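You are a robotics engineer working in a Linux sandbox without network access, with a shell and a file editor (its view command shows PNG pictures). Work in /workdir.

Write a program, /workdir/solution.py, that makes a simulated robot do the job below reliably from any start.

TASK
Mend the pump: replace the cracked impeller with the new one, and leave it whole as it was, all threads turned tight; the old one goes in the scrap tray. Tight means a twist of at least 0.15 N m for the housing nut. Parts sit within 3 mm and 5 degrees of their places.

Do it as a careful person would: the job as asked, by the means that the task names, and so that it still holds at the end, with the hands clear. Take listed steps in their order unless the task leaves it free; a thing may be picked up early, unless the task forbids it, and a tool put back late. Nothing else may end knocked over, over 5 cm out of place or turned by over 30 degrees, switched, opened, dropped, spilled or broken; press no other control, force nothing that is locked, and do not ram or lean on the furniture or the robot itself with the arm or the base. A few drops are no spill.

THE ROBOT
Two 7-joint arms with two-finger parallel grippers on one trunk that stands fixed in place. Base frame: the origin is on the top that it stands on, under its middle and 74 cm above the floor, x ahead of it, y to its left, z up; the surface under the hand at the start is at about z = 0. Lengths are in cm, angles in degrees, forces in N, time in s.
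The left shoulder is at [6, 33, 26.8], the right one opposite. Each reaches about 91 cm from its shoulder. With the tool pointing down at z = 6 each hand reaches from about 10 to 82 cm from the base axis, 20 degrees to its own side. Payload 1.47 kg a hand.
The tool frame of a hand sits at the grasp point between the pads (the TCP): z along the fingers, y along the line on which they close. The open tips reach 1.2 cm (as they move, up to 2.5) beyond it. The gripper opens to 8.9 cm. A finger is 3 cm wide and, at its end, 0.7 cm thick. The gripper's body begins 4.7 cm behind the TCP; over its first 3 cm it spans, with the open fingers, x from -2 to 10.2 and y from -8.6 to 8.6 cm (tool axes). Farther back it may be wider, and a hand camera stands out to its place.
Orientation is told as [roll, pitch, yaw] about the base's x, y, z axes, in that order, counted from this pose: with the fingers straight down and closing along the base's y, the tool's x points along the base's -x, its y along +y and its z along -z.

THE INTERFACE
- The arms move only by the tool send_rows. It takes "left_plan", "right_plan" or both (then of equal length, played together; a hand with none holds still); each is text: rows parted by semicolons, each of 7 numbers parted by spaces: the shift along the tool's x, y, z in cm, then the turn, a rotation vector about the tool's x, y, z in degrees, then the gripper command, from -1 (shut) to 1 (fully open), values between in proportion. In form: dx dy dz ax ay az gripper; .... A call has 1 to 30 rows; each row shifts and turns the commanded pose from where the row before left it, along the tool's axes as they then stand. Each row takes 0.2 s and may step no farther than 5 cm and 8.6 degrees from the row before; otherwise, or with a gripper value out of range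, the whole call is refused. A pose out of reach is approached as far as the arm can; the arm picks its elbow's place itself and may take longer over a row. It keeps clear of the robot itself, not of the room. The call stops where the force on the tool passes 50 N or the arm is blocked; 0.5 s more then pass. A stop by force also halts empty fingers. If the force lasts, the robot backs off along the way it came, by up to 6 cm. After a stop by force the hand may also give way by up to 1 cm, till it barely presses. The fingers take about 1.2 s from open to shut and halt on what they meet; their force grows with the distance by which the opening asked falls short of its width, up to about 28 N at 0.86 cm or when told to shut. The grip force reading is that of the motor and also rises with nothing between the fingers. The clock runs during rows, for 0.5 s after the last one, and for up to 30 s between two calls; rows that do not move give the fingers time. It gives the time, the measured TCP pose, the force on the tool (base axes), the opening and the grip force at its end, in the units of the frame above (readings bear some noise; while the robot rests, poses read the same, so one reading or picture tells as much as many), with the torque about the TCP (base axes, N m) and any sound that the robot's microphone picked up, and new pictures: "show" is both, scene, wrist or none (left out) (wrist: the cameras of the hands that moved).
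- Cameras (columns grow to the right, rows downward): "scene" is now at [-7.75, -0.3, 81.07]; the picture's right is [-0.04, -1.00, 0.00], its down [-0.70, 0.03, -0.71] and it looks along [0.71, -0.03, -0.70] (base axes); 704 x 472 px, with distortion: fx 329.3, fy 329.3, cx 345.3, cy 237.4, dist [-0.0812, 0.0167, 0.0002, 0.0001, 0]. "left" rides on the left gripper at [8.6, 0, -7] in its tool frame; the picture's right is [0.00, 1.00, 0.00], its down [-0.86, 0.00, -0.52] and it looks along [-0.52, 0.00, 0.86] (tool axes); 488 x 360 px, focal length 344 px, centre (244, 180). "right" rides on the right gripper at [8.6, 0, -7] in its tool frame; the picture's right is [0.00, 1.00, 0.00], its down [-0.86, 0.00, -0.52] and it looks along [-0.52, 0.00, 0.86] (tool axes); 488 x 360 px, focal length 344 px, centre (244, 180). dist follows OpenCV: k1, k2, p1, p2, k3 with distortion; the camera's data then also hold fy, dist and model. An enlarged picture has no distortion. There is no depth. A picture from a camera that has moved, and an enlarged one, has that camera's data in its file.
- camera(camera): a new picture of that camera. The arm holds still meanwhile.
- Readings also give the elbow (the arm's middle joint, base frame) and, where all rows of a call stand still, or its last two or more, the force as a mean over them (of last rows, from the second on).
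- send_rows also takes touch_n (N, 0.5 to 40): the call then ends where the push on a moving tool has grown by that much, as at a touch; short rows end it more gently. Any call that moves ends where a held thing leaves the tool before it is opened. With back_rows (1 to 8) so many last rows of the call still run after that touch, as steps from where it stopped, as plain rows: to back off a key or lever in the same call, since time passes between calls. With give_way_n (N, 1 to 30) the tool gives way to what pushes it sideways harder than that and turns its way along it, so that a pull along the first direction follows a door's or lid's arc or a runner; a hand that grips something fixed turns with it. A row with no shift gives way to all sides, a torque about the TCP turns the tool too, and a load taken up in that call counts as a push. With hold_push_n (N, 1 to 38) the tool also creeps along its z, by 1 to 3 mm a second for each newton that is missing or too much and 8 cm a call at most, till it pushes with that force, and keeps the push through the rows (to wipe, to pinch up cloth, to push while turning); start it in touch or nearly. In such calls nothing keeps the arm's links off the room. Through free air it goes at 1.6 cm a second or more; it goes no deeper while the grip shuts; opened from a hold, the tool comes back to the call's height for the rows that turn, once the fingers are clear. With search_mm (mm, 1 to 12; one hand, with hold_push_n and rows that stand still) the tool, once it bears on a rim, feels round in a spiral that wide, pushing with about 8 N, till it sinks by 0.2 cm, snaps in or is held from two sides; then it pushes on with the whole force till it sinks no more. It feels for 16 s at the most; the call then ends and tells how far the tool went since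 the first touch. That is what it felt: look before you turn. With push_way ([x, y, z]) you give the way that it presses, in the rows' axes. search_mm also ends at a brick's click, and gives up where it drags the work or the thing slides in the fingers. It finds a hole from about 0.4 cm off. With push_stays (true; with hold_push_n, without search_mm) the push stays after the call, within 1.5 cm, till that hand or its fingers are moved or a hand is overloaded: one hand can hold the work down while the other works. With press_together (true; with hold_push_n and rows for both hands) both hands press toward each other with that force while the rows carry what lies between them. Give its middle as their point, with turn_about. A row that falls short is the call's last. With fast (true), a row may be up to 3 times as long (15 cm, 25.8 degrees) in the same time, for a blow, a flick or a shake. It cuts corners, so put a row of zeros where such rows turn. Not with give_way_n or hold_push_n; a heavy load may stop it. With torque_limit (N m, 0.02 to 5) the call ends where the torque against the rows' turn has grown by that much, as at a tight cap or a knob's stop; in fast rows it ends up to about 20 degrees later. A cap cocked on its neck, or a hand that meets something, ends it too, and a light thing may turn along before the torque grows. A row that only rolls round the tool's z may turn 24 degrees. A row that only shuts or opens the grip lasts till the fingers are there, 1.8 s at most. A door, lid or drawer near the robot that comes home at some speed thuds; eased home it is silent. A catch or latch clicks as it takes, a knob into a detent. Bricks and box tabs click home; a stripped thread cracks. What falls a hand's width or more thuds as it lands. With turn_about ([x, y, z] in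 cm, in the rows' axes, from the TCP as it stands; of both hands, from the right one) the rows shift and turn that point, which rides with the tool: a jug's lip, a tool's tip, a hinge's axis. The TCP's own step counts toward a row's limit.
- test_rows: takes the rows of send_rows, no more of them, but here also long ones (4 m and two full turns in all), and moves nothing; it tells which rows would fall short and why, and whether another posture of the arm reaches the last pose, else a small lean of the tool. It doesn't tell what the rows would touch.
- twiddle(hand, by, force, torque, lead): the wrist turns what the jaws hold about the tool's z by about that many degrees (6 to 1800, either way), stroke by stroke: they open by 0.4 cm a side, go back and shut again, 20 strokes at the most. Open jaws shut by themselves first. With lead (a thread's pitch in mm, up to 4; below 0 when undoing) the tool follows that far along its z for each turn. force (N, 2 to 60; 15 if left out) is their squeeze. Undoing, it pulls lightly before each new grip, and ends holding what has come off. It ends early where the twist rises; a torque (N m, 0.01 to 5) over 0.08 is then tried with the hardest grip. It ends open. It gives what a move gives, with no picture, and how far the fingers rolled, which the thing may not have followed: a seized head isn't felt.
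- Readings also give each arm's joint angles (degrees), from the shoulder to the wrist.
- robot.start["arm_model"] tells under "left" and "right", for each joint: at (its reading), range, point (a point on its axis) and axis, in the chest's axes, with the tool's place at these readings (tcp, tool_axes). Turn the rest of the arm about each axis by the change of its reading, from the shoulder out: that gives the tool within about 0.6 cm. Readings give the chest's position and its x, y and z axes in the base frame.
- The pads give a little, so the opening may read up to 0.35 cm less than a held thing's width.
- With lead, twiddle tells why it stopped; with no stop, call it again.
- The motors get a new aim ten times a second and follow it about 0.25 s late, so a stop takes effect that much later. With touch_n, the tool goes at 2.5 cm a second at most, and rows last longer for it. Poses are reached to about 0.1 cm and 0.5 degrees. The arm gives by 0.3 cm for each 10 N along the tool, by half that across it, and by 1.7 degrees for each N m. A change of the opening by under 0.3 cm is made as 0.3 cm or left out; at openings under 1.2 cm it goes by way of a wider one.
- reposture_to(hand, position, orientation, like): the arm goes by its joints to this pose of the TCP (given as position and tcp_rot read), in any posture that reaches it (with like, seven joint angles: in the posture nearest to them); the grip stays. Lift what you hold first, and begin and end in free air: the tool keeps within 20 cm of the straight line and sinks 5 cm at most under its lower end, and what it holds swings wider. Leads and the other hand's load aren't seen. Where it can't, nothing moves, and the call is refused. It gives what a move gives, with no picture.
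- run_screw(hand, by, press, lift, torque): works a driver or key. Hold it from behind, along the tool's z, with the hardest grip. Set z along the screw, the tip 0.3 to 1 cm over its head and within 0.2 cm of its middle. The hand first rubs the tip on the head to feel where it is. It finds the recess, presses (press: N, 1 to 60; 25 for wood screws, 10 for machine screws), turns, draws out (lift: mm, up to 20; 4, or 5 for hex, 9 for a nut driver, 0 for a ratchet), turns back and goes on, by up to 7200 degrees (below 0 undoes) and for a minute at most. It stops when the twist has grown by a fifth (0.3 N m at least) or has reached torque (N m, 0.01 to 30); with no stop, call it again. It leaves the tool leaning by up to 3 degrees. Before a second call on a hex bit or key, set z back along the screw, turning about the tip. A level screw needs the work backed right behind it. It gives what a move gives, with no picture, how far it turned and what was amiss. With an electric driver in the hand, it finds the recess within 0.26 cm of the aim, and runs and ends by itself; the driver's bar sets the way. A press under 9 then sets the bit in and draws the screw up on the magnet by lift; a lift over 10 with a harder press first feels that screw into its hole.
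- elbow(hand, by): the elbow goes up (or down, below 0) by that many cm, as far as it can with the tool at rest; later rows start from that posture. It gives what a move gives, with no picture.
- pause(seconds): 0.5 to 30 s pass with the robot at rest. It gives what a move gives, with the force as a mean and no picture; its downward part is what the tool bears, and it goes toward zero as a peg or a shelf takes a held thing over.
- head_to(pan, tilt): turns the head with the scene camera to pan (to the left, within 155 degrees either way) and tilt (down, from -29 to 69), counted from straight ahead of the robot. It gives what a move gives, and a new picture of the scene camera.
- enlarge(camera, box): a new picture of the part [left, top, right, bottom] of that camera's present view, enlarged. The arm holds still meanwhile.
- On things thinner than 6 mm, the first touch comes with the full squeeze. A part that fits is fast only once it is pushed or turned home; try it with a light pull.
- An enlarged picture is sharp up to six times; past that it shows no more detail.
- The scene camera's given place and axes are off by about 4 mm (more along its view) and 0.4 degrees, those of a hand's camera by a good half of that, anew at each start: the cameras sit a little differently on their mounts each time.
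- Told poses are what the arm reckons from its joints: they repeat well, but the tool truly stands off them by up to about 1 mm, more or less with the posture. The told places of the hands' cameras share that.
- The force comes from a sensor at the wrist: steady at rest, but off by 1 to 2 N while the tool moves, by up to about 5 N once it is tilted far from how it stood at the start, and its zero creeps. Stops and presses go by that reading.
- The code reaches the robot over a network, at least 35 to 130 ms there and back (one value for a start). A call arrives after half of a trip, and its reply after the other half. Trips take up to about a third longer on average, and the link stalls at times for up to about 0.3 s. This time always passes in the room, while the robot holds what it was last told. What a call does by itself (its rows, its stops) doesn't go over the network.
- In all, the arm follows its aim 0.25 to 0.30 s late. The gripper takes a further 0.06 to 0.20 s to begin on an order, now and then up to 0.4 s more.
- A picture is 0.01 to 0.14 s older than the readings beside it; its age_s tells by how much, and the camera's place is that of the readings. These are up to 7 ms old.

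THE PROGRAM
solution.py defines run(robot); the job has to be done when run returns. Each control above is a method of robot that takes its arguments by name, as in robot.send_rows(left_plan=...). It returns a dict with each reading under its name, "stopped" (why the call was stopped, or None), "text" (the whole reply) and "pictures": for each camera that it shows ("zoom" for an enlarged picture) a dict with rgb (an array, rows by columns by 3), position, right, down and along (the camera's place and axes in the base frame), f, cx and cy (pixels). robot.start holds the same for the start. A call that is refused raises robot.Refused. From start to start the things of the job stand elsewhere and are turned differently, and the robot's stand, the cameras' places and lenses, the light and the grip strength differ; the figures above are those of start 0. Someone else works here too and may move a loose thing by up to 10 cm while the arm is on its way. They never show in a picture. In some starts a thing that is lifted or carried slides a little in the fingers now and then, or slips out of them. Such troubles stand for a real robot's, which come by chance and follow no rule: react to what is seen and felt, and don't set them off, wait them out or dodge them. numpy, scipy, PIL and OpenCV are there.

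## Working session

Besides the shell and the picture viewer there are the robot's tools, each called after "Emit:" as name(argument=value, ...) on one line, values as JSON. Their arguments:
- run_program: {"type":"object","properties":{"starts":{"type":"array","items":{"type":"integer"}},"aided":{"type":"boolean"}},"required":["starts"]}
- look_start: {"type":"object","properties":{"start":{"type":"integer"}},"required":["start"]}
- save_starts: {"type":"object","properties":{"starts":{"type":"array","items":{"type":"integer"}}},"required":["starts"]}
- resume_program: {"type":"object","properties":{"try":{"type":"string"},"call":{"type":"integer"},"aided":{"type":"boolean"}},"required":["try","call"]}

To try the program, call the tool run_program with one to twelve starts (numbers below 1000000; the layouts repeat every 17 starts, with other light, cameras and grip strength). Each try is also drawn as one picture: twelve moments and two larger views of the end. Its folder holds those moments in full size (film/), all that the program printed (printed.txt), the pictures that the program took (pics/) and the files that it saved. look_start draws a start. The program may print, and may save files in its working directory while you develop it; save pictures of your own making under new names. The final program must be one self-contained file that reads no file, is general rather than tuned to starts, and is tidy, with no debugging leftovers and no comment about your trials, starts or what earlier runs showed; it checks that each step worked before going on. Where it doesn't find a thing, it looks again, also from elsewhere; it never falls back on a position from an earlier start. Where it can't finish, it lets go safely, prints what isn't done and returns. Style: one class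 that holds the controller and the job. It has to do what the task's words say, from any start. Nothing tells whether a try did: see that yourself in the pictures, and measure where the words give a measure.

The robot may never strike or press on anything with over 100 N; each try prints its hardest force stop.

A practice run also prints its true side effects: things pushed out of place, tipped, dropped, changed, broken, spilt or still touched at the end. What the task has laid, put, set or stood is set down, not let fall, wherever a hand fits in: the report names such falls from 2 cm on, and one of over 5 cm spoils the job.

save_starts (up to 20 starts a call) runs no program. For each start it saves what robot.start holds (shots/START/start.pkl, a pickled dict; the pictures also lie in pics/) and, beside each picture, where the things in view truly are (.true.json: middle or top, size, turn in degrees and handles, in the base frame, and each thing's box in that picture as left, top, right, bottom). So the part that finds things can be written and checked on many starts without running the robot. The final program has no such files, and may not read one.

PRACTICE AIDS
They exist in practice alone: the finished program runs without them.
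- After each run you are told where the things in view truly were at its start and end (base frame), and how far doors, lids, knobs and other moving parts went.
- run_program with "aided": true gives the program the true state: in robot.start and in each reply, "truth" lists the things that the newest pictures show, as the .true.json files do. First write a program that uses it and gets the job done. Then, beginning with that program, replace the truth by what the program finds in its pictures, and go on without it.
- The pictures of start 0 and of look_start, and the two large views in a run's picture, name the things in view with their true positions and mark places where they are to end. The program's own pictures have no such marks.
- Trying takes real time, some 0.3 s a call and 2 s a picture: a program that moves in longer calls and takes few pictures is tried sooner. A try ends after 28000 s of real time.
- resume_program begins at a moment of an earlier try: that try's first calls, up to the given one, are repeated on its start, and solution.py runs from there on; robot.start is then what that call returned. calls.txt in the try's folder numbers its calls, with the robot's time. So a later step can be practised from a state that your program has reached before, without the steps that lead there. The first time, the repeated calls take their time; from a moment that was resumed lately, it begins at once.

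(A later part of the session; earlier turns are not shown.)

```bash
cd /workdir && sed -n 420,920p src/job.py
```

```text
        best = self.match(view, name, [guess], radius, 360, FLAT if stands else free, likely)
        if name == 'tray' or radius > 6 or best[1] > (SURE if name in NUTS else .82):
            return best
        other = self.match(view, name, list(self.restings(name, guess, view['eye'])), radius, 360, free, likely)
        return other if other[1] > best[1] + .02 else best

    def see_lying(self, name, guess, radius):
        """Measures a loose thing near the guess; tells whether it is there."""
        pose, quality = self.match_lying(name, guess, radius)
        strayed = name in self.lying and np.linalg.norm((pose - self.lying[name])[:3]) > .5
        if quality < (kind(name)['proof'] if strayed else SEEN):
            return False
        self.lying[name] = pose
        return True

    def inspect(self, name, guess, radius, avoid=None):
        """Takes a hand's camera over the guess to look for the thing within the radius; if need be, from
        a second side, away from the yaw of the first."""
        yaws = range(0, 360, 30) if avoid is None else avoid + np.arange(120, 241, 30)
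        for hand in self.hands_for(guess):
            self.use(hand)
            goals = [leaned(hand, pose_at(guess, z, yaw), by, guess[:3])
                     for z, yaw, by in product((guess[2] + 12 + radius, PARKED), yaws, (-15, 0, 15, 30))]
            goal = self.choose(goals, name, extra=[goal[2] / 6 for goal in goals])
            if goal is not None:
                if not self.held:
                    self.opening[hand] = 8.9
                self.go(goal)
                return self.see_lying(name, guess, radius) \
                    or avoid is None and self.inspect(name, guess, radius, goal[3])
        return False

    def guesses(self, view, name):
        """Upright poses on the ground where the view may show the thing."""
        poses = [pose_at(place, self.ground_at(place)) for place in self.sightings(view, name)]
        return [pose for pose in poses if self.could_be(name, view, pose)][:5]

    def look_round(self, name, last):
        """Looks for the thing to all sides from over the pump, first toward where it was."""
        pump, radius = self.lying['pump'], 2 + kind(name)['radius'] / 2
        for yaw in bearing(last[:2] - pump[:2]) + self.veer + np.array([0, 60, -60, 120, -120, 180]):
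            self.use(self.hand if self.held else self.worker)
            if self.try_go(wound(self.hand, pose_at(pump, 28, yaw))):
                view = view_of(self.call('camera', camera=self.hand)['pictures'][self.hand], self.mount[self.hand])
                found = [self.match_lying(name, guess, radius) for guess in self.guesses(view, name)]
                found.sort(key=lambda item: -item[1])
                if any(quality > .7 and self.inspect(name, pose, 2) for pose, quality in found):
                    return True
        return False

    def find(self, name):
        """Finds a loose thing: about where it was, else from over the pump, else from the head."""
        last = self.lying.get(name, self.lying['pump'])
        if name in self.lying and name != 'tray' and apart(last, self.seat_pose(name)) < 4:
            self.use(self.worker)
            self.see_pump(self.work_yaw(name, range(0, 360, 30)))
            if self.see_fitted(name) is not None:
                del self.lying[name]
                self.fitted.add(name)
                raise LookupError('the %s is on its seat' % name)
        radii = () if name not in self.lying else (3,) if name in NUTS else (3, 11)
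        if any(self.inspect(name, last, radius) for radius in radii) or self.look_round(name, last):
            return
        self.survey()
        if not any(self.inspect(name, guess, 3) for guess in self.guesses(self.scene, name)):
            raise LookupError('the %s is not in sight' % name)

    # ---- taking and putting

    def close_on(self, name, goal, pose):
        """Lowers the open hand round the part, which has that pose, and grips it."""
        part, play = kind(name, pose), .4 if tilt(pose) < ASKEW else .8
        if not (self.move(backed(goal, .3), 1.5, touch_n=6) and self.move(goal, .3, touch_n=6)):
            self.move(backed(self.pose, .15))
        if np.linalg.norm((self.pose - goal)[:3]) > .65 or abs(self.grip(0) - part['width']) > play:
            self.grip(part['opening'])
            self.move(backed(goal, 5))
            self.snags.append(goal)
            self.lose(name, pose, 'was missed by the fingers')
        self.held, self.grasp = name, compose(inverse(self.measured(self.hand)), pose)
        self.grasp[1] = 0

    def holds(self, name, pose, rough=False):
        """Poses of the hand round the lying part, each with what speaks against it. Rough ones, from any
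        side or by the fingers' edge, will do to get a nut out of a corner."""
        hand, part, holds = self.hand, kind(name, pose), []
        waist, floor = backed(pose, part['waist']), lowest(part['shape'], pose) + .1
        level = pose_at(waist, waist[2])

        def aslant(frame, yaw, by):
            """A hold at that yaw in the frame, leaned about the line on which the fingers close."""
            hold = compose(frame, pose_at((0, 0), 0, yaw, by * heading(yaw + 90)))
            return backed(hold, finger_reach(part['width']) - part['bite'])

        if tilt(pose) < TOPPLED:
            for yaw in range(0, 360, 45 if 'impeller' in name else 20):
                hold = pose_at((0, 0), part['grip'], yaw)
                at_seat = strain(hand, wound(hand, compose(self.seat_pose(name), hold)))
                holds += [(leaned(hand, compose(pose, hold), by, waist),
                           abs(by) / 10 + at_seat * (name == 'housing' and hand == self.worker))
                          for by in range(-30, 31, 10)]
            if tilt(pose) > ASKEW:
                holds += [(aslant(waist, yaw, by), 1) for yaw in range(0, 360, 15) for by in (-40, -20, 20, 40)]
        else:
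            # Leaned far enough toward one side, the hand can give the part a quarter turn as it sets it down.
            frame, sides = (level, [bearing(axes(pose)[:, 2])]) if tilt(pose) <= OVERTURNED else \
                (compose(waist, pose_at((0, 0), 0, 0, (180, 0))), range(0, 360, part['period'] or 30))
            for side in sides:
                holds += [(aslant(frame, side, 60), 0), (aslant(frame, side + 180, -30), 0)]
                holds += [(aslant(frame, side + back, by), 10 + abs(self.veer) / 20)
                          for back, by in ((0, 0), (0, -30), (180, 0), (180, 30))]
        if rough:
            holds += [(aslant(level, yaw, by), 14 + abs(by) / 20)
                      for yaw in range(0, 360, 15) for by in (-20, 0, 25, 50)]
            holds += [(compose(hold, pose_at((x, 0), 0)), against + 4) for hold, against in holds for x in (-.8, .8)]
        return [(wound(hand, raised(hold, max(0, floor - lowest(fingers(part['width']), hold)))), against)
                for hold, against in holds]

    def pick_up(self, name):
        if self.held == name:
            return
        self.find(name)
        pose = self.lying[name]
        for hand in self.hands_for(pose):
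            self.use(hand)
            holds, against = zip(*self.holds(name, pose, name in NUTS))
            goal = self.choose(holds, name, extra=against)
            if goal is not None:
                break
        else:
            raise LookupError('no hand finds a way to the %s' % name)
        self.opening[hand] = kind(name, pose)['opening']
        self.go(backed(goal, 5.5))
        shift = self.see_lying(name, pose, 1) and middle_of(name, self.lying[name]) - middle_of(name, pose)
        if shift is False or np.linalg.norm(shift) > 1.2 or axes(pose)[:, 2] @ axes(self.lying[name])[:, 2] < .95:
            raise LookupError('the %s is not where it was seen' % name)
        goal[:3] += shift
        self.go(backed(goal, 4))
        self.close_on(name, goal, self.lying[name])
        del self.lying[name]
        self.move(raised(self.pose, 3), 1)

    def let_go(self, opening):
        self.held = None
        self.grip(opening)
        self.move(backed(self.pose, 4.5), 1.5)

    def set_down(self, places):
        """Sets the held part on the best of the places that the hand can reach, as upright as it can."""
        name, part = self.held, kind(self.held)
        self.see_held()
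        goals, against = [], []
        for (rank, place), yaw in product(enumerate(places), range(0, 360, 30)):
            hold = compose(pose_at(place, place[2], yaw), inverse(self.grasp))
            ways = [leaned(self.hand, hold, by, place) for by in ((0, 10, 20, 30) if 'impeller' in name else (0,))]
            if abs(axes(self.grasp)[1, 2]) > .35:      # gripped endwise, it can't be stood up
                ways.append(pose_at(place, place[2], yaw))
            elif tilt(self.grasp) > TOPPLED:
                ways += [swung(hold, by * axes(hold)[:, 1], place) for by in (-90, 90, 180)]
            for goal in ways:
                goal = raised(goal, place[2] - lowest(part['shape'], compose(goal, self.grasp)))
                rest = compose(goal, self.grasp)
                again = TOPPLED < tilt(rest) < OVERTURNED \
                    and min(self.cost(way, name) + more for way, more in self.holds(name, rest))
                goals.append(goal)
                against.append(tilt(rest) / 10 + again + rank / 2)
        goal = self.choose(goals, name, extra=against)
        if goal is None:
            raise LookupError('the %s hand finds no place for the %s' % (self.hand, name))
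        self.go(raised(goal, 5.5))
        if self.move(raised(goal, 1), .5, touch_n=2.5) and not self.move(raised(goal, -1.5), .1, touch_n=2):
            self.lying[name] = compose(goal, self.grasp)
            self.let_go(self.reading('width') + 1.45)
        else:
            self.move(raised(goal, 5.5))
            self.free_room[np.linalg.norm(self.grid[..., :2] - goal[:2], axis=2) < 5] = 0
            raise LookupError('the place for the %s is not as it was seen' % name)

    def set_aside(self):
        self.set_down(self.free_spots(self.held))

    def fetch(self, name):
        """Gets the part squarely into the working hand, if need be by setting it down and taking it anew."""
        for limit in (6, 6, 15, 15, 15):
            self.pick_up(name)
            self.see_held()
            if self.hand == self.worker and tilt(self.grasp) < limit:
                return
            self.set_aside()
        raise LookupError('the %s does not come squarely into the hand' % name)

    # ---- working on the pump

    def work_yaw(self, name, turns, extra=0.):
        """The hand's best yaw at the part's seat, of these turns from the pump's."""
        seat = self.seat_pose(name)
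        goal = self.choose([pose_at(seat, seat[2] + kind(name)['grip'], seat[3] + by) for by in turns],
                           'pump', middle_yaw(self.hand, seat), extra)
        if goal is None:
            raise LookupError('the %s hand finds no way to the pump' % self.hand)
        return goal[3]

    def grip_yaw(self, name):
        """The hand's yaw for a fitted part: by the impeller, the fingers have to pass between the studs."""
        if 'impeller' in name:
            return self.work_yaw(name, range(0, 360, 60), np.array([0, 4, 4] * 2))
        return self.work_yaw(name, range(0, 360, 20))

    def grip_fitted(self, name):
        """Grips a part where it sits on the pump."""
        self.use(self.worker)
        self.opening[self.hand] = kind(name)['width'] + 1.5
        yaw = self.grip_yaw(name)
        self.see_pump(yaw)
        seat = self.seat_pose(name)
        goal = pose_at(seat, seat[2] + kind(name)['grip'], yaw)
        self.go(raised(goal, 5))
        seen = self.see_fitted(name)
        if seen is None and not self.failures:
            raise LookupError('the %s is not seen on the pump' % name)
        gap = 0 if seen is None or seen < .2 else seen
        self.go(raised(goal, gap + 3))
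        self.close_on(name, raised(goal, gap), raised(seat, gap))

    def foot_height(self):
        """How high the held part's foot is over its seat."""
        return self.held_pose[2] - self.seat_pose(self.held)[2]

    def roll_range(self):
        """The least and the greatest yaw that the hand can roll to from here."""
        pose, middle = self.pose, middle_yaw(self.hand, self.pose)
        return [next((yaw for yaw in np.linspace(middle + way * ROLL, pose[3], 10)
                      if self.reaches(line(pose, pose_at(pose, pose[2], yaw + 6 * way), 1, 12))), pose[3])
                for way in (-1, 1)]

    def regrip(self, yaw, height):
        """Rolls the opened fingers to the yaw and grips anew the nut, which is that high over its seat."""
        name, self.held = self.held, None
        seat, grip = self.seat_pose(name), kind(name)['grip']
        self.grip(3.2)
        self.anchor()
        self.move(pose_at(seat, seat[2] + height + grip, self.pose[3]))
        self.roll_to(yaw)
        self.idle_twist = self.reading('wrist_torque')[2]
        self.held, self.grasp = name, pose_at((0, 0), -grip)
        self.grip(0)

    def twist(self):
        return float(self.reading('wrist_torque')[2] - self.idle_twist)

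    def unscrew(self, name):
        """Turns the held nut until a light pull lifts it off its stud."""
        (low, high), height = self.roll_range(), self.foot_height()
        for _ in range(40):
            self.regrip(low, height)
            self.roll_to(high)
            start, height = self.pose, height + PITCH * (self.pose[3] - low) / 360
            if height > .5:
                if self.move(raised(start, 1.2), .15, touch_n=6):
                    return
                self.move(start)
            if height > 1.3:
                break
        self.let_go(3.4)
        raise LookupError('the %s does not come off' % name)

    def pull_off(self, name):
        """Draws the held part straight up until it is free."""
        start = self.pose
        for _ in range(20):
            force = self.push(.3)
            if self.foot_height() > 2.6 or force < -44:
                break
        if force < -8:
            self.move(start, .2, touch_n=40)
            self.let_go(kind(name)['opening'])
            raise LookupError('the %s does not come off' % name)

    def take_off(self, name):
        """Gets the part off the pump and into the hand."""
        if name in self.fitted:
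            if not self.held:
                self.grip_fitted(name)
            if name in NUTS:
                self.unscrew(name)
            else:
                self.pull_off(name)
            self.fitted.remove(name)
        self.pick_up(name)

    def put_on(self, name, entry, sunk):
        """Lines the part up over its seat at the entry height and feeds it on until it is below the other."""
        self.fetch(name)
        if name == 'housing':
            yaw = self.work_yaw(name, np.array([0, 120, 240]) - self.grasp[3], np.array([0, 6, 6]))
        else:
            yaw = self.grip_yaw(name)
        self.see_pump(yaw)
        for height in (entry + 2.5, entry + .8, entry):
            self.see_held()
            target = raised(self.seat_pose(name), height)
            target[3] = nearest(target[3], yaw + self.grasp[3], {'housing': 120, 'new impeller': 15}.get(name, 1))
            over = compose(target, inverse(self.grasp))
            self.go(over)
        if not self.move(raised(self.pose, -entry - .5), .1, touch_n=2 if name in NUTS else 4):
            if self.foot_height() > sunk:
                self.send([self.pose] * 10, hold_push_n=5, search_mm=3)
                self.aim[self.hand] = self.measured(self.hand)
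            if self.foot_height() < sunk:
                self.fitted.add(name)
                return
        self.move(raised(over, 3), .5)
        if self.failures:
            self.set_aside()
        raise LookupError('the %s does not find its seat' % name)

    def check_seated(self, name):
        """Makes sure that the part sits home; if it doesn't, it is taken off for another attempt."""
        for _ in range(2):
            self.opening[self.hand] = 8.9
            self.see_pump(self.work_yaw(name, range(0, 360, 30)))
            seat = self.seat_pose(name)
            self.go(pose_at(seat, seat[2] + kind(name)['grip'] + 4.5, self.pose[3]))
            seen = self.see_fitted(name)
            if seen is not None and seen < .25:
                return
            self.failures += 1
        self.take_off(name)
        raise LookupError('the %s did not sit home' % name)

    def press_home(self, name):
        """Presses the part down with the shut finger tips."""
        seat = self.seat_pose(name)
        over = pose_at(seat, seat[2] + kind(name)['height'] + finger_reach(0) + 2.5, self.pose[3])
        self.go(over)
        self.grip(0)
        if not self.move(raised(over, -3), .15, touch_n=4):
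            for _ in range(25):
                if self.push(-.25) > 36:
                    break
        self.move(over, .5)

    def start_thread(self):
        """Turns the nut that has just been put on, about its own axis and before it is let go."""
        (low, high), axis = self.roll_range(), self.held_pose
        for yaw in (min(high, max(self.pose[3], low + 150)), low):
            by = yaw - self.pose[3]
            self.send([swung(self.pose, part * UP, axis) for part in np.linspace(0, by, int(abs(by) / 8) + 2)[1:]],
                      torque_limit=TIGHT)

    def run_down(self, name, least, enough):
        """Turns the held nut down until it takes enough twist, or the least that will do."""
        (low, high), height = self.roll_range(), max(0, self.foot_height())
        for _ in range(25):
            self.regrip(high, height)
            self.move(raised(self.pose, -.05))
            free = self.roll_to(low, 16, torque_limit=SNUG) and self.twist() < SNUG
            height = max(0, height - PITCH * (high - self.pose[3]) / 360)
            if not free and self.feel_twist(low, high, height, enough) > least:
                return
        self.let_go(3.4)
        raise LookupError('the %s does not get tight' % name)

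    def feel_twist(self, low, high, height, enough):
        """Turns the nut on in small steps until the twist is enough; gives the greatest twist."""
        self.regrip(high, height)
        most = 0
        for yaw in np.arange(high - 6, max(low, high - 110), -6):
            self.roll_to(yaw)
            most = max(most, self.twist())
            if most > enough:
                break
        return most

    def ease(self, by):
        """Turns the held nut back."""
        low, high = self.roll_range()
        strokes = int(np.ceil(by / max(high - low, 30)))
        for _ in range(strokes):
            self.regrip(low, 0)
            self.roll_to(low + by / strokes)

    # ---- the job

    def get_ready(self):
        for self.hand in SIDE:
            self.park()
        self.find_pump()
        self.spot_from_head('tray')
        for place in self.sightings(self.scene, 'new impeller')[:1]:
            self.lying['new impeller'] = pose_at(place, self.ground_at(place))
        self.worker = min(SIDE, key=lambda hand: max(
            abs(apart(self.lying[name], shoulder(hand)) - 48) for name in ('pump', 'tray') if name in self.lying))
        self.use(self.worker)

    def remove(self, name):
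        self.take_off(name)
        self.set_aside()

    def in_tray(self, name):
        """Looks whether the part lies in the tray."""
        self.find('tray')
        if not self.see_lying(name, self.lying[name], 2):
            self.find(name)
        tray, part = self.lying['tray'], self.lying[name]
        return gaps(TRAY, tray, pose_at(middle_of(name, part), tray[2] + 1.4)[None, :3])[0] < -1.3 \
            and lowest(IMPELLER, part) < tray[2] + 1.4

    def scrap(self, name):
        """Lays the part in the tray. One that has fallen into it stays there if the fingers can't get at it."""
        if self.failures > 3 and name in self.lying and self.in_tray(name):
            return
        self.take_off(name)
        self.fetch(name)
        self.find('tray')
        self.set_down([self.lying['tray'][:3] + .4 * UP])
        if not self.in_tray(name):
            raise LookupError('the %s is not in the tray' % name)

    def fit_impeller(self, name):
        if name not in self.fitted:
            self.put_on(name, 2.5, 2.25)
            for _ in range(20):
                if self.push(-.25) > 36 or self.foot_height() < .15:
                    break
            self.move(self.measured(self.hand), .3)
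            self.let_go(6.4)
        self.press_home(name)
        self.check_seated(name)

    def fit_housing(self, name):
        if name not in self.fitted:
            self.put_on(name, 2.8, .3)
            self.let_go(4.4)
        self.check_seated(name)

    def screw_on(self, name, slack=0):
        """Screws the nut tight, or leaves it slack by that angle: a nut that is tight too early tips the housing."""
        if name not in self.fitted:
            self.put_on(name, 1.7, .75)
            self.start_thread()
        elif not self.held:
            self.grip_fitted(name)
        if slack:
            self.run_down(name, SNUG, SNUG)
            self.ease(slack)
        else:
            self.run_down(name, TIGHT, ENOUGH)
        self.let_go(3.4)
        self.check_seated(name)

    def steps(self):
        return [('find the kit', self.get_ready)] \
            + [('take off the ' + name, self.remove, name) for name in (*NUTS, 'housing')] \
            + [('put the old impeller in the scrap tray', self.scrap, 'old impeller'),
               ('fit the new impeller', self.fit_impeller, 'new impeller'),
               ('put the housing back', self.fit_housing, 'housing')] \
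            + [('run the %s down' % name, self.screw_on, name, slack) for name, slack in zip(NUTS, (220, 70))] \
            + [('screw the %s tight' % name, self.screw_on, name) for name in NUTS[::-1]] \
            + [('take the hands clear', self.park)]

    def attempt(self, task, step, *arguments):
        """Takes the step, again if it goes wrong; tells whether it got done."""
        for self.failures in range(ATTEMPTS):
            try:
                if self.failures:
                    self.get_free()
                step(*arguments)
                return True
            except (LookupError, self.robot.Refused) as trouble:
                print('To %s: %s.' % (task, trouble))
            except RuntimeError as trouble:
                print('To %s: %s.' % (task, trouble))
                break
        return False

    def withdraw(self):
        """Lets go of what the hand holds where it is safe, and takes the hand clear."""
        if self.held in self.fitted:
            self.let_go(kind(self.held)['opening'])
        elif self.held:
            self.set_aside()
        self.park()

    def mend(self):
        steps = self.steps()
        while steps and self.attempt(*steps[0]):
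            steps.pop(0)
        if steps:
            self.attempt('let go and withdraw', self.withdraw)
            print('Not done: %s.' % '; '.join(step[0] for step in steps))
        else:
            print('The pump is mended.')


def run(robot):
    PumpMender(robot).mend()
```

```bash
cd /workdir && cat src/geo.py src/shapes.py
```

```text
"""Mends the pump: nuts and housing off, impeller swapped, housing and nuts back on.

Lengths are in cm and angles in degrees. A pose, of a hand or of a part, is
[x, y, z, yaw, lean about x, lean about y]; a hand's yaw counts whole turns.
A part's pose is that of the middle of its foot.
"""
from functools import partial
from itertools import product

import cv2
import numpy as np
from scipy.spatial.transform import Rotation

SIDE = {'left': 1, 'right': -1}
UP = np.array([0., 0., 1.])
FLIP = np.diag([-1., 1., -1.])      # the tool's axes at yaw 0, fingers down
ALL, LEVEL, FLAT = [0, 1, 2, 3, 4, 5], [0, 1, 2, 3], [0, 1, 3]     # the free terms of a fit
TRAVEL, PARKED = 20., 33.           # heights of the TCP: over the kit, over everything
OPEN_PLACE = (32., 0.)              # ahead of the trunk, where either hand can turn freely
TUCKED = [10, -49, -39, 130, -29, 92, 35]       # joint angles of a parked arm that leave the most room
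ROLL = 145                          # how far the wrist rolls to either side of its middle
MAP_MIDDLE, MAP_HALF, CELL = (45., 0.), 65., .5
SEEN, SURE = .72, .93               # shares of confirmed edges: one that will do, one that leaves no doubt
ASKEW, TOPPLED, OVERTURNED = 10, 50, 130        # tilts of a part
ATTEMPTS = 12


# ---------------------------------------------------------------- geometry

def turn(vector):
    return Rotation.from_rotvec(vector, degrees=True).as_matrix()


def heading(angle):
    return np.stack([np.cos(np.radians(angle)), np.sin(np.radians(angle))], -1)


def bearing(vector):
    return np.degrees(np.arctan2(vector[1], vector[0]))


def nearest(angle, to, period=360.):
    """The angle, shifted by whole periods to lie nearest to another."""
    return angle - period * np.round((angle - to) / period)


def apart(a, b):
    return float(np.hypot(a[0] - b[0], a[1] - b[1]))


def pose_at(place, z, yaw=0., lean=(0., 0.)):
    return np.array([place[0], place[1], z, yaw, lean[0], lean[1]], float)


def raised(pose, by):
    return pose + [0, 0, by, 0, 0, 0]


def backed(pose, by):
    """The pose moved along its own upward axis."""
    return pose + np.r_[by * axes(pose)[:, 2], 0, 0, 0]


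def axes(pose):
    return turn([pose[4], pose[5], 0]) @ turn([0, 0, pose[3]])


def tilt(pose):
    return float(np.hypot(pose[4], pose[5]))


def pose_of(place, rotation, yaw_near=0.):
    hinge = np.cross(UP, rotation[:, 2])
    sine = np.linalg.norm(hinge)
    lean = (hinge / sine if sine > 1e-9 else np.array([1., 0, 0])) \
        * np.degrees(np.arctan2(sine, rotation[2, 2]))
    yaw = bearing(turn(lean).T @ rotation[:, 0])
    return pose_at(place, place[2], nearest(yaw, yaw_near), lean)


def compose(a, b):
    """Pose b, given in the frame of pose a, in the frame that a is given in."""
    return pose_of(a[:3] + axes(a) @ b[:3], axes(a) @ axes(b), a[3] + b[3])


def inverse(pose):
    return pose_of(-pose[:3] @ axes(pose), axes(pose).T, -pose[3])


def finger_reach(width):
    """How far the finger tips stand beyond the TCP at this opening."""
    return float(np.interp(width, [0, 2.2, 3.6, 5.3, 6.7, 8.9], [2.47, 2.56, 2.49, 2.27, 1.98, 1.29]))


def shoulder(hand):
    return np.array([6., 33. * SIDE[hand], 26.8])


def middle_yaw(hand, place):
    """The yaw that puts the wrist's roll in the middle of its range at this place."""
    return bearing(place[:2] - shoulder(hand)[:2]) + 180 * SIDE[hand]


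def wound(hand, pose):
    """The pose with its yaw brought into the wrist's range."""
    return pose_at(pose, pose[2], nearest(pose[3], middle_yaw(hand, pose)), pose[4:])


def carried_to(hand, pose, place, z):
    """An upright pose at that place with about the same roll of the wrist."""
    roll = np.clip(pose[3] - middle_yaw(hand, pose), -ROLL, ROLL)
    return pose_at(place, z, middle_yaw(hand, place) + roll)


def parking(hand, pose):
    """Where the hand waits, beside the work area."""
    return carried_to(hand, pose, shoulder(hand)[:2] + 30 * heading(50 * SIDE[hand]), PARKED)


def swung(pose, vector, about):
    """The pose turned by a rotation vector about a point."""
    rotation = turn(vector)
    return pose_of(about[:3] + rotation @ (pose[:3] - about[:3]), rotation @ axes(pose), pose[3] + vector[2])


def leaned(hand, pose, by, about):
    """The pose leaned toward the shoulder, about a point."""
    return swung(pose, [*(-by * heading(middle_yaw(hand, pose) - 90)), 0], about)


def wrist(hand, pose):
    """Where the forearm ends."""
    axis, out = axes(pose)[:, 2], np.r_[-heading(middle_yaw(hand, pose)), 0]
    aside = out - axis * (axis @ out)
    return pose[:3] + 24.7 * axis - 7.6 * aside / np.linalg.norm(aside)


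def stretch(hand, pose):
    """How far the wrist lies beyond an easy reach; the arm gives out at about 4."""
    return np.linalg.norm(wrist(hand, pose) - shoulder(hand)) - 60


def strain(hand, pose):
    """How awkward the pose is for the arm: 0 is easy, 10 or more is at its limit."""
    near = 30 - apart(pose, shoulder(hand))
    twist = abs(pose[3] - middle_yaw(hand, pose)) - ROLL
    camera = pose[:3] + axes(pose) @ [-9, 0, 8]
    cramp = 24 - min(apart(camera, post) for post in (*map(shoulder, SIDE), (0, 0)))
    return np.maximum([stretch(hand, pose), near, twist, cramp], 0) ** 2 @ [1 / 2, 1 / 8, 1 / 40, 1 / 16]


def lofted(hand, pose):
    """The pose drawn back to the height for travel, and leaned as far as the arm needs to reach that."""
    rise = max(0, TRAVEL - pose[2])
    pose = backed(pose, rise / axes(pose)[2, 2]) if tilt(pose) < 45 else raised(pose, rise + 3 * (rise > 0))
    while stretch(hand, pose) > 2 and tilt(pose) < 40:
        pose = leaned(hand, pose, 3, pose[:3])
    return pose


def place_strain(hand, place):
    """How awkward it is for the arm to reach down to the place."""
    return min(strain(hand, pose_at(place, 14, middle_yaw(hand, place) + roll)) for roll in (-90, 0, 90))


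def line(start, end, step, degrees=8.3):
    change = end - start
    angle = np.linalg.norm(change[3:]) * (1 + max(0, tilt(start) - 5, tilt(end) - 5) / 200)
    count = int(np.ceil(max(1, np.linalg.norm(change[:3]) / step, angle / degrees)))
    return [start + change * (k + 1) / count for k in range(count)]


def arc(hand, start, end, step):
    """Poses from start to end along a bow round the shoulder."""
    ends = [[apart(pose, shoulder(hand)), bearing(pose[:2] - shoulder(hand)[:2])] for pose in (start, end)]
    swing = np.radians(abs(ends[1][1] - ends[0][1])) * max(ends[0][0], ends[1][0])
    length = np.linalg.norm([swing, ends[1][0] - ends[0][0], end[2] - start[2]])
    count = max(len(line(start, end, step)), int(np.ceil(length / step)))
    return [np.r_[shoulder(hand)[:2] + radius * heading(angle), pose[2:]] for (radius, angle), pose
            in zip(np.linspace(*ends, count + 1)[1:], np.linspace(start, end, count + 1)[1:])]


def route(hand, start, goal, step):
    """Poses from start to goal that pass over the kit and end slowly."""
    near, poses = backed(goal, .3), [start]
    if apart(start, goal) > 2 or abs(start[3] - goal[3]) > 20:
        up, over = lofted(hand, start), lofted(hand, near)
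        poses += line(start, up, step)
        if abs(up[2] - over[2]) > 8:
            low = min(up, over, key=lambda pose: pose[2])
            inward = max(0, apart(low, shoulder(hand)) - 50) * heading(middle_yaw(hand, low))
            poses += arc(hand, up, pose_at(low[:2] + inward, max(up[2], over[2]), low[3]), step)
        poses += arc(hand, poses[-1], over, step)
    return poses[1:] + line(poses[-1], near, step) + [goal, goal]


def thinned(poses, count):
    """No more than that many of the poses: the corners of their path and an even spread."""
    poses = np.array(poses)
    while len(poses) > count:
        steps, skips = (np.linalg.norm((poses[k:] - poses[:-k]) * [1, 1, 1, .3, .3, .3], axis=1) for k in (1, 2))
        poses = np.delete(poses, 1 + np.argmin(steps[1:] + steps[:-1] - .97 * skips), 0)
    return poses


def rows_text(poses, width):
    """The rows that lead through the poses, from the first on, with this opening."""
    rows = []
    for start, end in zip(poses, poses[1:]):
        tool = axes(start) @ FLIP
        spin = Rotation.from_matrix(tool.T @ axes(end) @ FLIP).as_rotvec(degrees=True)
        rows.append([*((end[:3] - start[:3]) @ tool), *spin, np.clip(width / 4.45 - 1, -1, 1)])
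    return ';'.join(' '.join('%.4f' % number for number in row) for row in rows)


def hand_points(width):
    """Points on the underside of the hand, in the frame of its pose."""
    half = width / 2
    finger = [(x, side * y, z) for side in (1, -1) for x, y, z in
              [(x, y, -finger_reach(width)) for x in (-1, 1) for y in (half, half + .8)]
              + [(x, y, z) for x in (-1.5, 1.5) for y, z in ((half + 1.5, 0), (half + 4.2, 3.5))]]
    body = [(x, y, z) for x in (-11, -7, -3, 2) for y in (-4.5, 0, 4.5) for z in (4.7, 9)]
    neck = [(*(5 * heading(angle)), z) for angle in range(0, 360, 60) for z in (11, 16, 21)]
    return np.array(finger + body + neck, float)


def extent_of(shape):
    return max(np.abs(outline).max() for outline, _, _ in shape)


def lowest(shape, pose):
    """The height of the shape's lowest point."""
    up = axes(pose)[2]
    return pose[2] + min((outline @ up[:2]).min() + min(bottom * up[2], top * up[2]) for outline, bottom, top in shape)


def gaps(shape, pose, points):
    """About how far each point lies outside the shape; below 0 inside."""
    local = (points - pose[:3]) @ axes(pose)
    return np.min([(local @ normals.T - limits).max(1) for normals, limits in map(faces, shape)], 0)


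def faces(prism):
    outline, bottom, top = prism
    side = np.roll(outline, -1, 0) - outline
    normals = side[:, ::-1] * [1, -1] / np.linalg.norm(side, axis=1, keepdims=True)
    return (np.vstack([np.c_[normals, np.zeros(len(side))], UP, -UP]),
            np.r_[(normals * outline).sum(1), top, -bottom])


# ---------------------------------------------------------------- the kit's shapes
# A shape is a list of upright convex prisms (outline, bottom, top); one without height is a mark.

def disc(radius, bottom, top, at=(0, 0)):
    return radius * heading(np.arange(0, 360, 10)) + at, bottom, top


def ring(radius, z, at=(0, 0)):
    return disc(radius, z + .02, z + .02, at)


def bore(radius, z, at=(0, 0)):
    """The mouth of a hole in an underside."""
    return disc(radius, z - .02, z + .1, at)


def block(x, y, bottom, top, yaw=0.):
    corners = np.array([[x[0], y[0]], [x[1], y[0]], [x[1], y[1]], [x[0], y[1]]])
    return corners @ turn([0, 0, yaw])[:2, :2].T, bottom, top


def flange(corner, bottom, top):
    return np.vstack([stud + corner * heading(bearing(stud) + np.linspace(-60, 60, 9))
                      for stud in STUDS]), bottom, top


def shifted(shape, at, z):
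    return [(outline + at, bottom + z, top + z) for outline, bottom, top in shape]


def fingers(width):
    """The fingers in the frame of the hand's pose."""
    sections = (1.2, .9, -finger_reach(width), 1), (1.5, 1.4, -.3, 4), (1.5, 3, 2.8, 6)
    return [block((-half, half), sorted([side * width / 2, side * (width / 2 + thick)]), bottom, top)
            for side in (1, -1) for half, thick, bottom, top in sections]


BOARD_TOP = .9
STUDS = 4.6 * heading(np.array([0., 120., 240.]))
PITCH = .1
# Heights over the pump's foot.
PLATE_TOP, SHAFT_TOP, NUT_SEAT, STUD_TOP = 6.6, 8.6, 9.7, 10.9

# Twists on a nut in N m: it bears on the housing, it is surely tight, it has had enough.
SNUG, TIGHT, ENOUGH = .11, .2, .25

NUT = [disc(1.1, .7, 1.92), disc(.79, 0, .7), ring(.315, 1.92), bore(.315, 0)]
HOUSING = [disc(3.06, 0, 2.5), flange(.89, 2.5, 3.1), disc(1.09, 3.4, 4.75), ring(1.39, 3.1)] \
    + [ring(.37, 3.1, stud) for stud in STUDS] + [bore(.37, 2.5, stud) for stud in STUDS] + [bore(2.67, 0)]
IMPELLER = [disc(1.3, 0, 2.2), ring(.82, 2.2), ring(.64, 2.19)] \
    + [block((1.2, 2.2), (-.16, .16), 0, 2.2, yaw) for yaw in range(0, 360, 45)] \
    + [disc(.225, 0, 2.2, 2.28 * heading(yaw)) for yaw in range(0, 360, 45)]
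BARE_PUMP = [block((-6.5, 6.5), (-8, 8), 0, 2), flange(.89, 5.9, 6.5), disc(2.95, 6.5, PLATE_TOP),
             disc(.58, PLATE_TOP, SHAFT_TOP)] \
    + [disc(.3, 6.5, STUD_TOP - .3, stud) for stud in STUDS] \
    + [disc(.2, STUD_TOP - .3, STUD_TOP, stud) for stud in STUDS]
TRAY = [(np.vstack([corner + 1.2 * heading(yaw + np.linspace(0, 90, 7)) for corner, yaw in
                    (((4.3, 5.3), 0), ((-4.3, 5.3), 90), ((-4.3, -5.3), 180), ((4.3, -5.3), 270))]), 0, 2.8)]

# Where no other thing can be.
PUMP_CORE = [BARE_PUMP[0], disc(3, 0, 6.5)]

# What the hand has to keep clear of.
PUMP_BULK = [BARE_PUMP[0], block((-3, 3), (-8, 8), 0, 6), flange(1.2, 0, 11.7)]
TRAY_BULK = [block((-5.5, 5.5), (-6.5, 6.5), 0, .4)] \
    + [block((5.1, 5.5), (-6.5, 6.5), 0, 2.8, yaw) for yaw in (0, 180)] \
    + [block((6.1, 6.5), (-5.5, 5.5), 0, 2.8, yaw) for yaw in (90, 270)]

NUTS = ['first nut', 'second nut', 'third nut']
# period: of the yaw (0: round); grip: the height of the TCP over the foot; waist: that of the gripped band;
# width: across that band; bite: how far leaning fingers reach past it; opening: of the fingers as they come;
# tilts: in which it may lie; proof: the share of confirmed edges that it takes to believe in it at a new place.
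KINDS = {
    'nut': dict(shape=NUT, bulk=[disc(1.2, 0, 1.9)], radius=1.2, height=1.9, period=0,
                grip=3.1, waist=1.3, width=2.2, bite=.77, opening=4.2, tilts=(0, 64, 90, 180), proof=.85),
    'housing': dict(shape=HOUSING, bulk=[flange(.9, 0, 4.8)], radius=5.5, height=4.8, period=120,
                    grip=6., waist=4.45, width=2.15, bite=.45, opening=4.4, tilts=(0, 18, 45, 90, 148, 180),
                    proof=.8, overturned=dict(waist=.8, width=6.05, bite=.8, opening=7.4)),
    'impeller': dict(shape=IMPELLER, bulk=[disc(2.5, 0, 2.2)], radius=2.5, height=2.2, period=45,
                     grip=2.65, waist=1.1, width=4.85, bite=1.7, opening=6., tilts=(0, 18, 45, 90), proof=.88),
    'tray': dict(shape=TRAY, bulk=TRAY_BULK, radius=8.5, height=2.8, period=180, opening=8.9, proof=SEEN),
    'pump': dict(shape=BARE_PUMP, bulk=PUMP_BULK, radius=8., height=11.6, period=360, opening=8.9),
}


def kind(name, pose=None):
    """What is known of the thing. In some poses it has to be gripped elsewhere."""
    part = KINDS[name.split()[-1]]
    return {**part, **part.get('overturned', {})} if pose is not None and tilt(pose) > OVERTURNED else part


def middle_of(name, pose):
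    return backed(pose, kind(name)['height'] / 2)[:3]


def between_fingers(name, hand, pose):
    """Whether a hand of that pose could be holding a part of that pose."""
    axis = np.array([(backed(pose, z) - hand)[:3] for z in np.linspace(.6, kind(name)['height'] - .4, 9)])
    return (abs(axis @ axes(hand) - [0, 0, -1.5]) < [2.2, .7, 1.8]).all(1).any()
```

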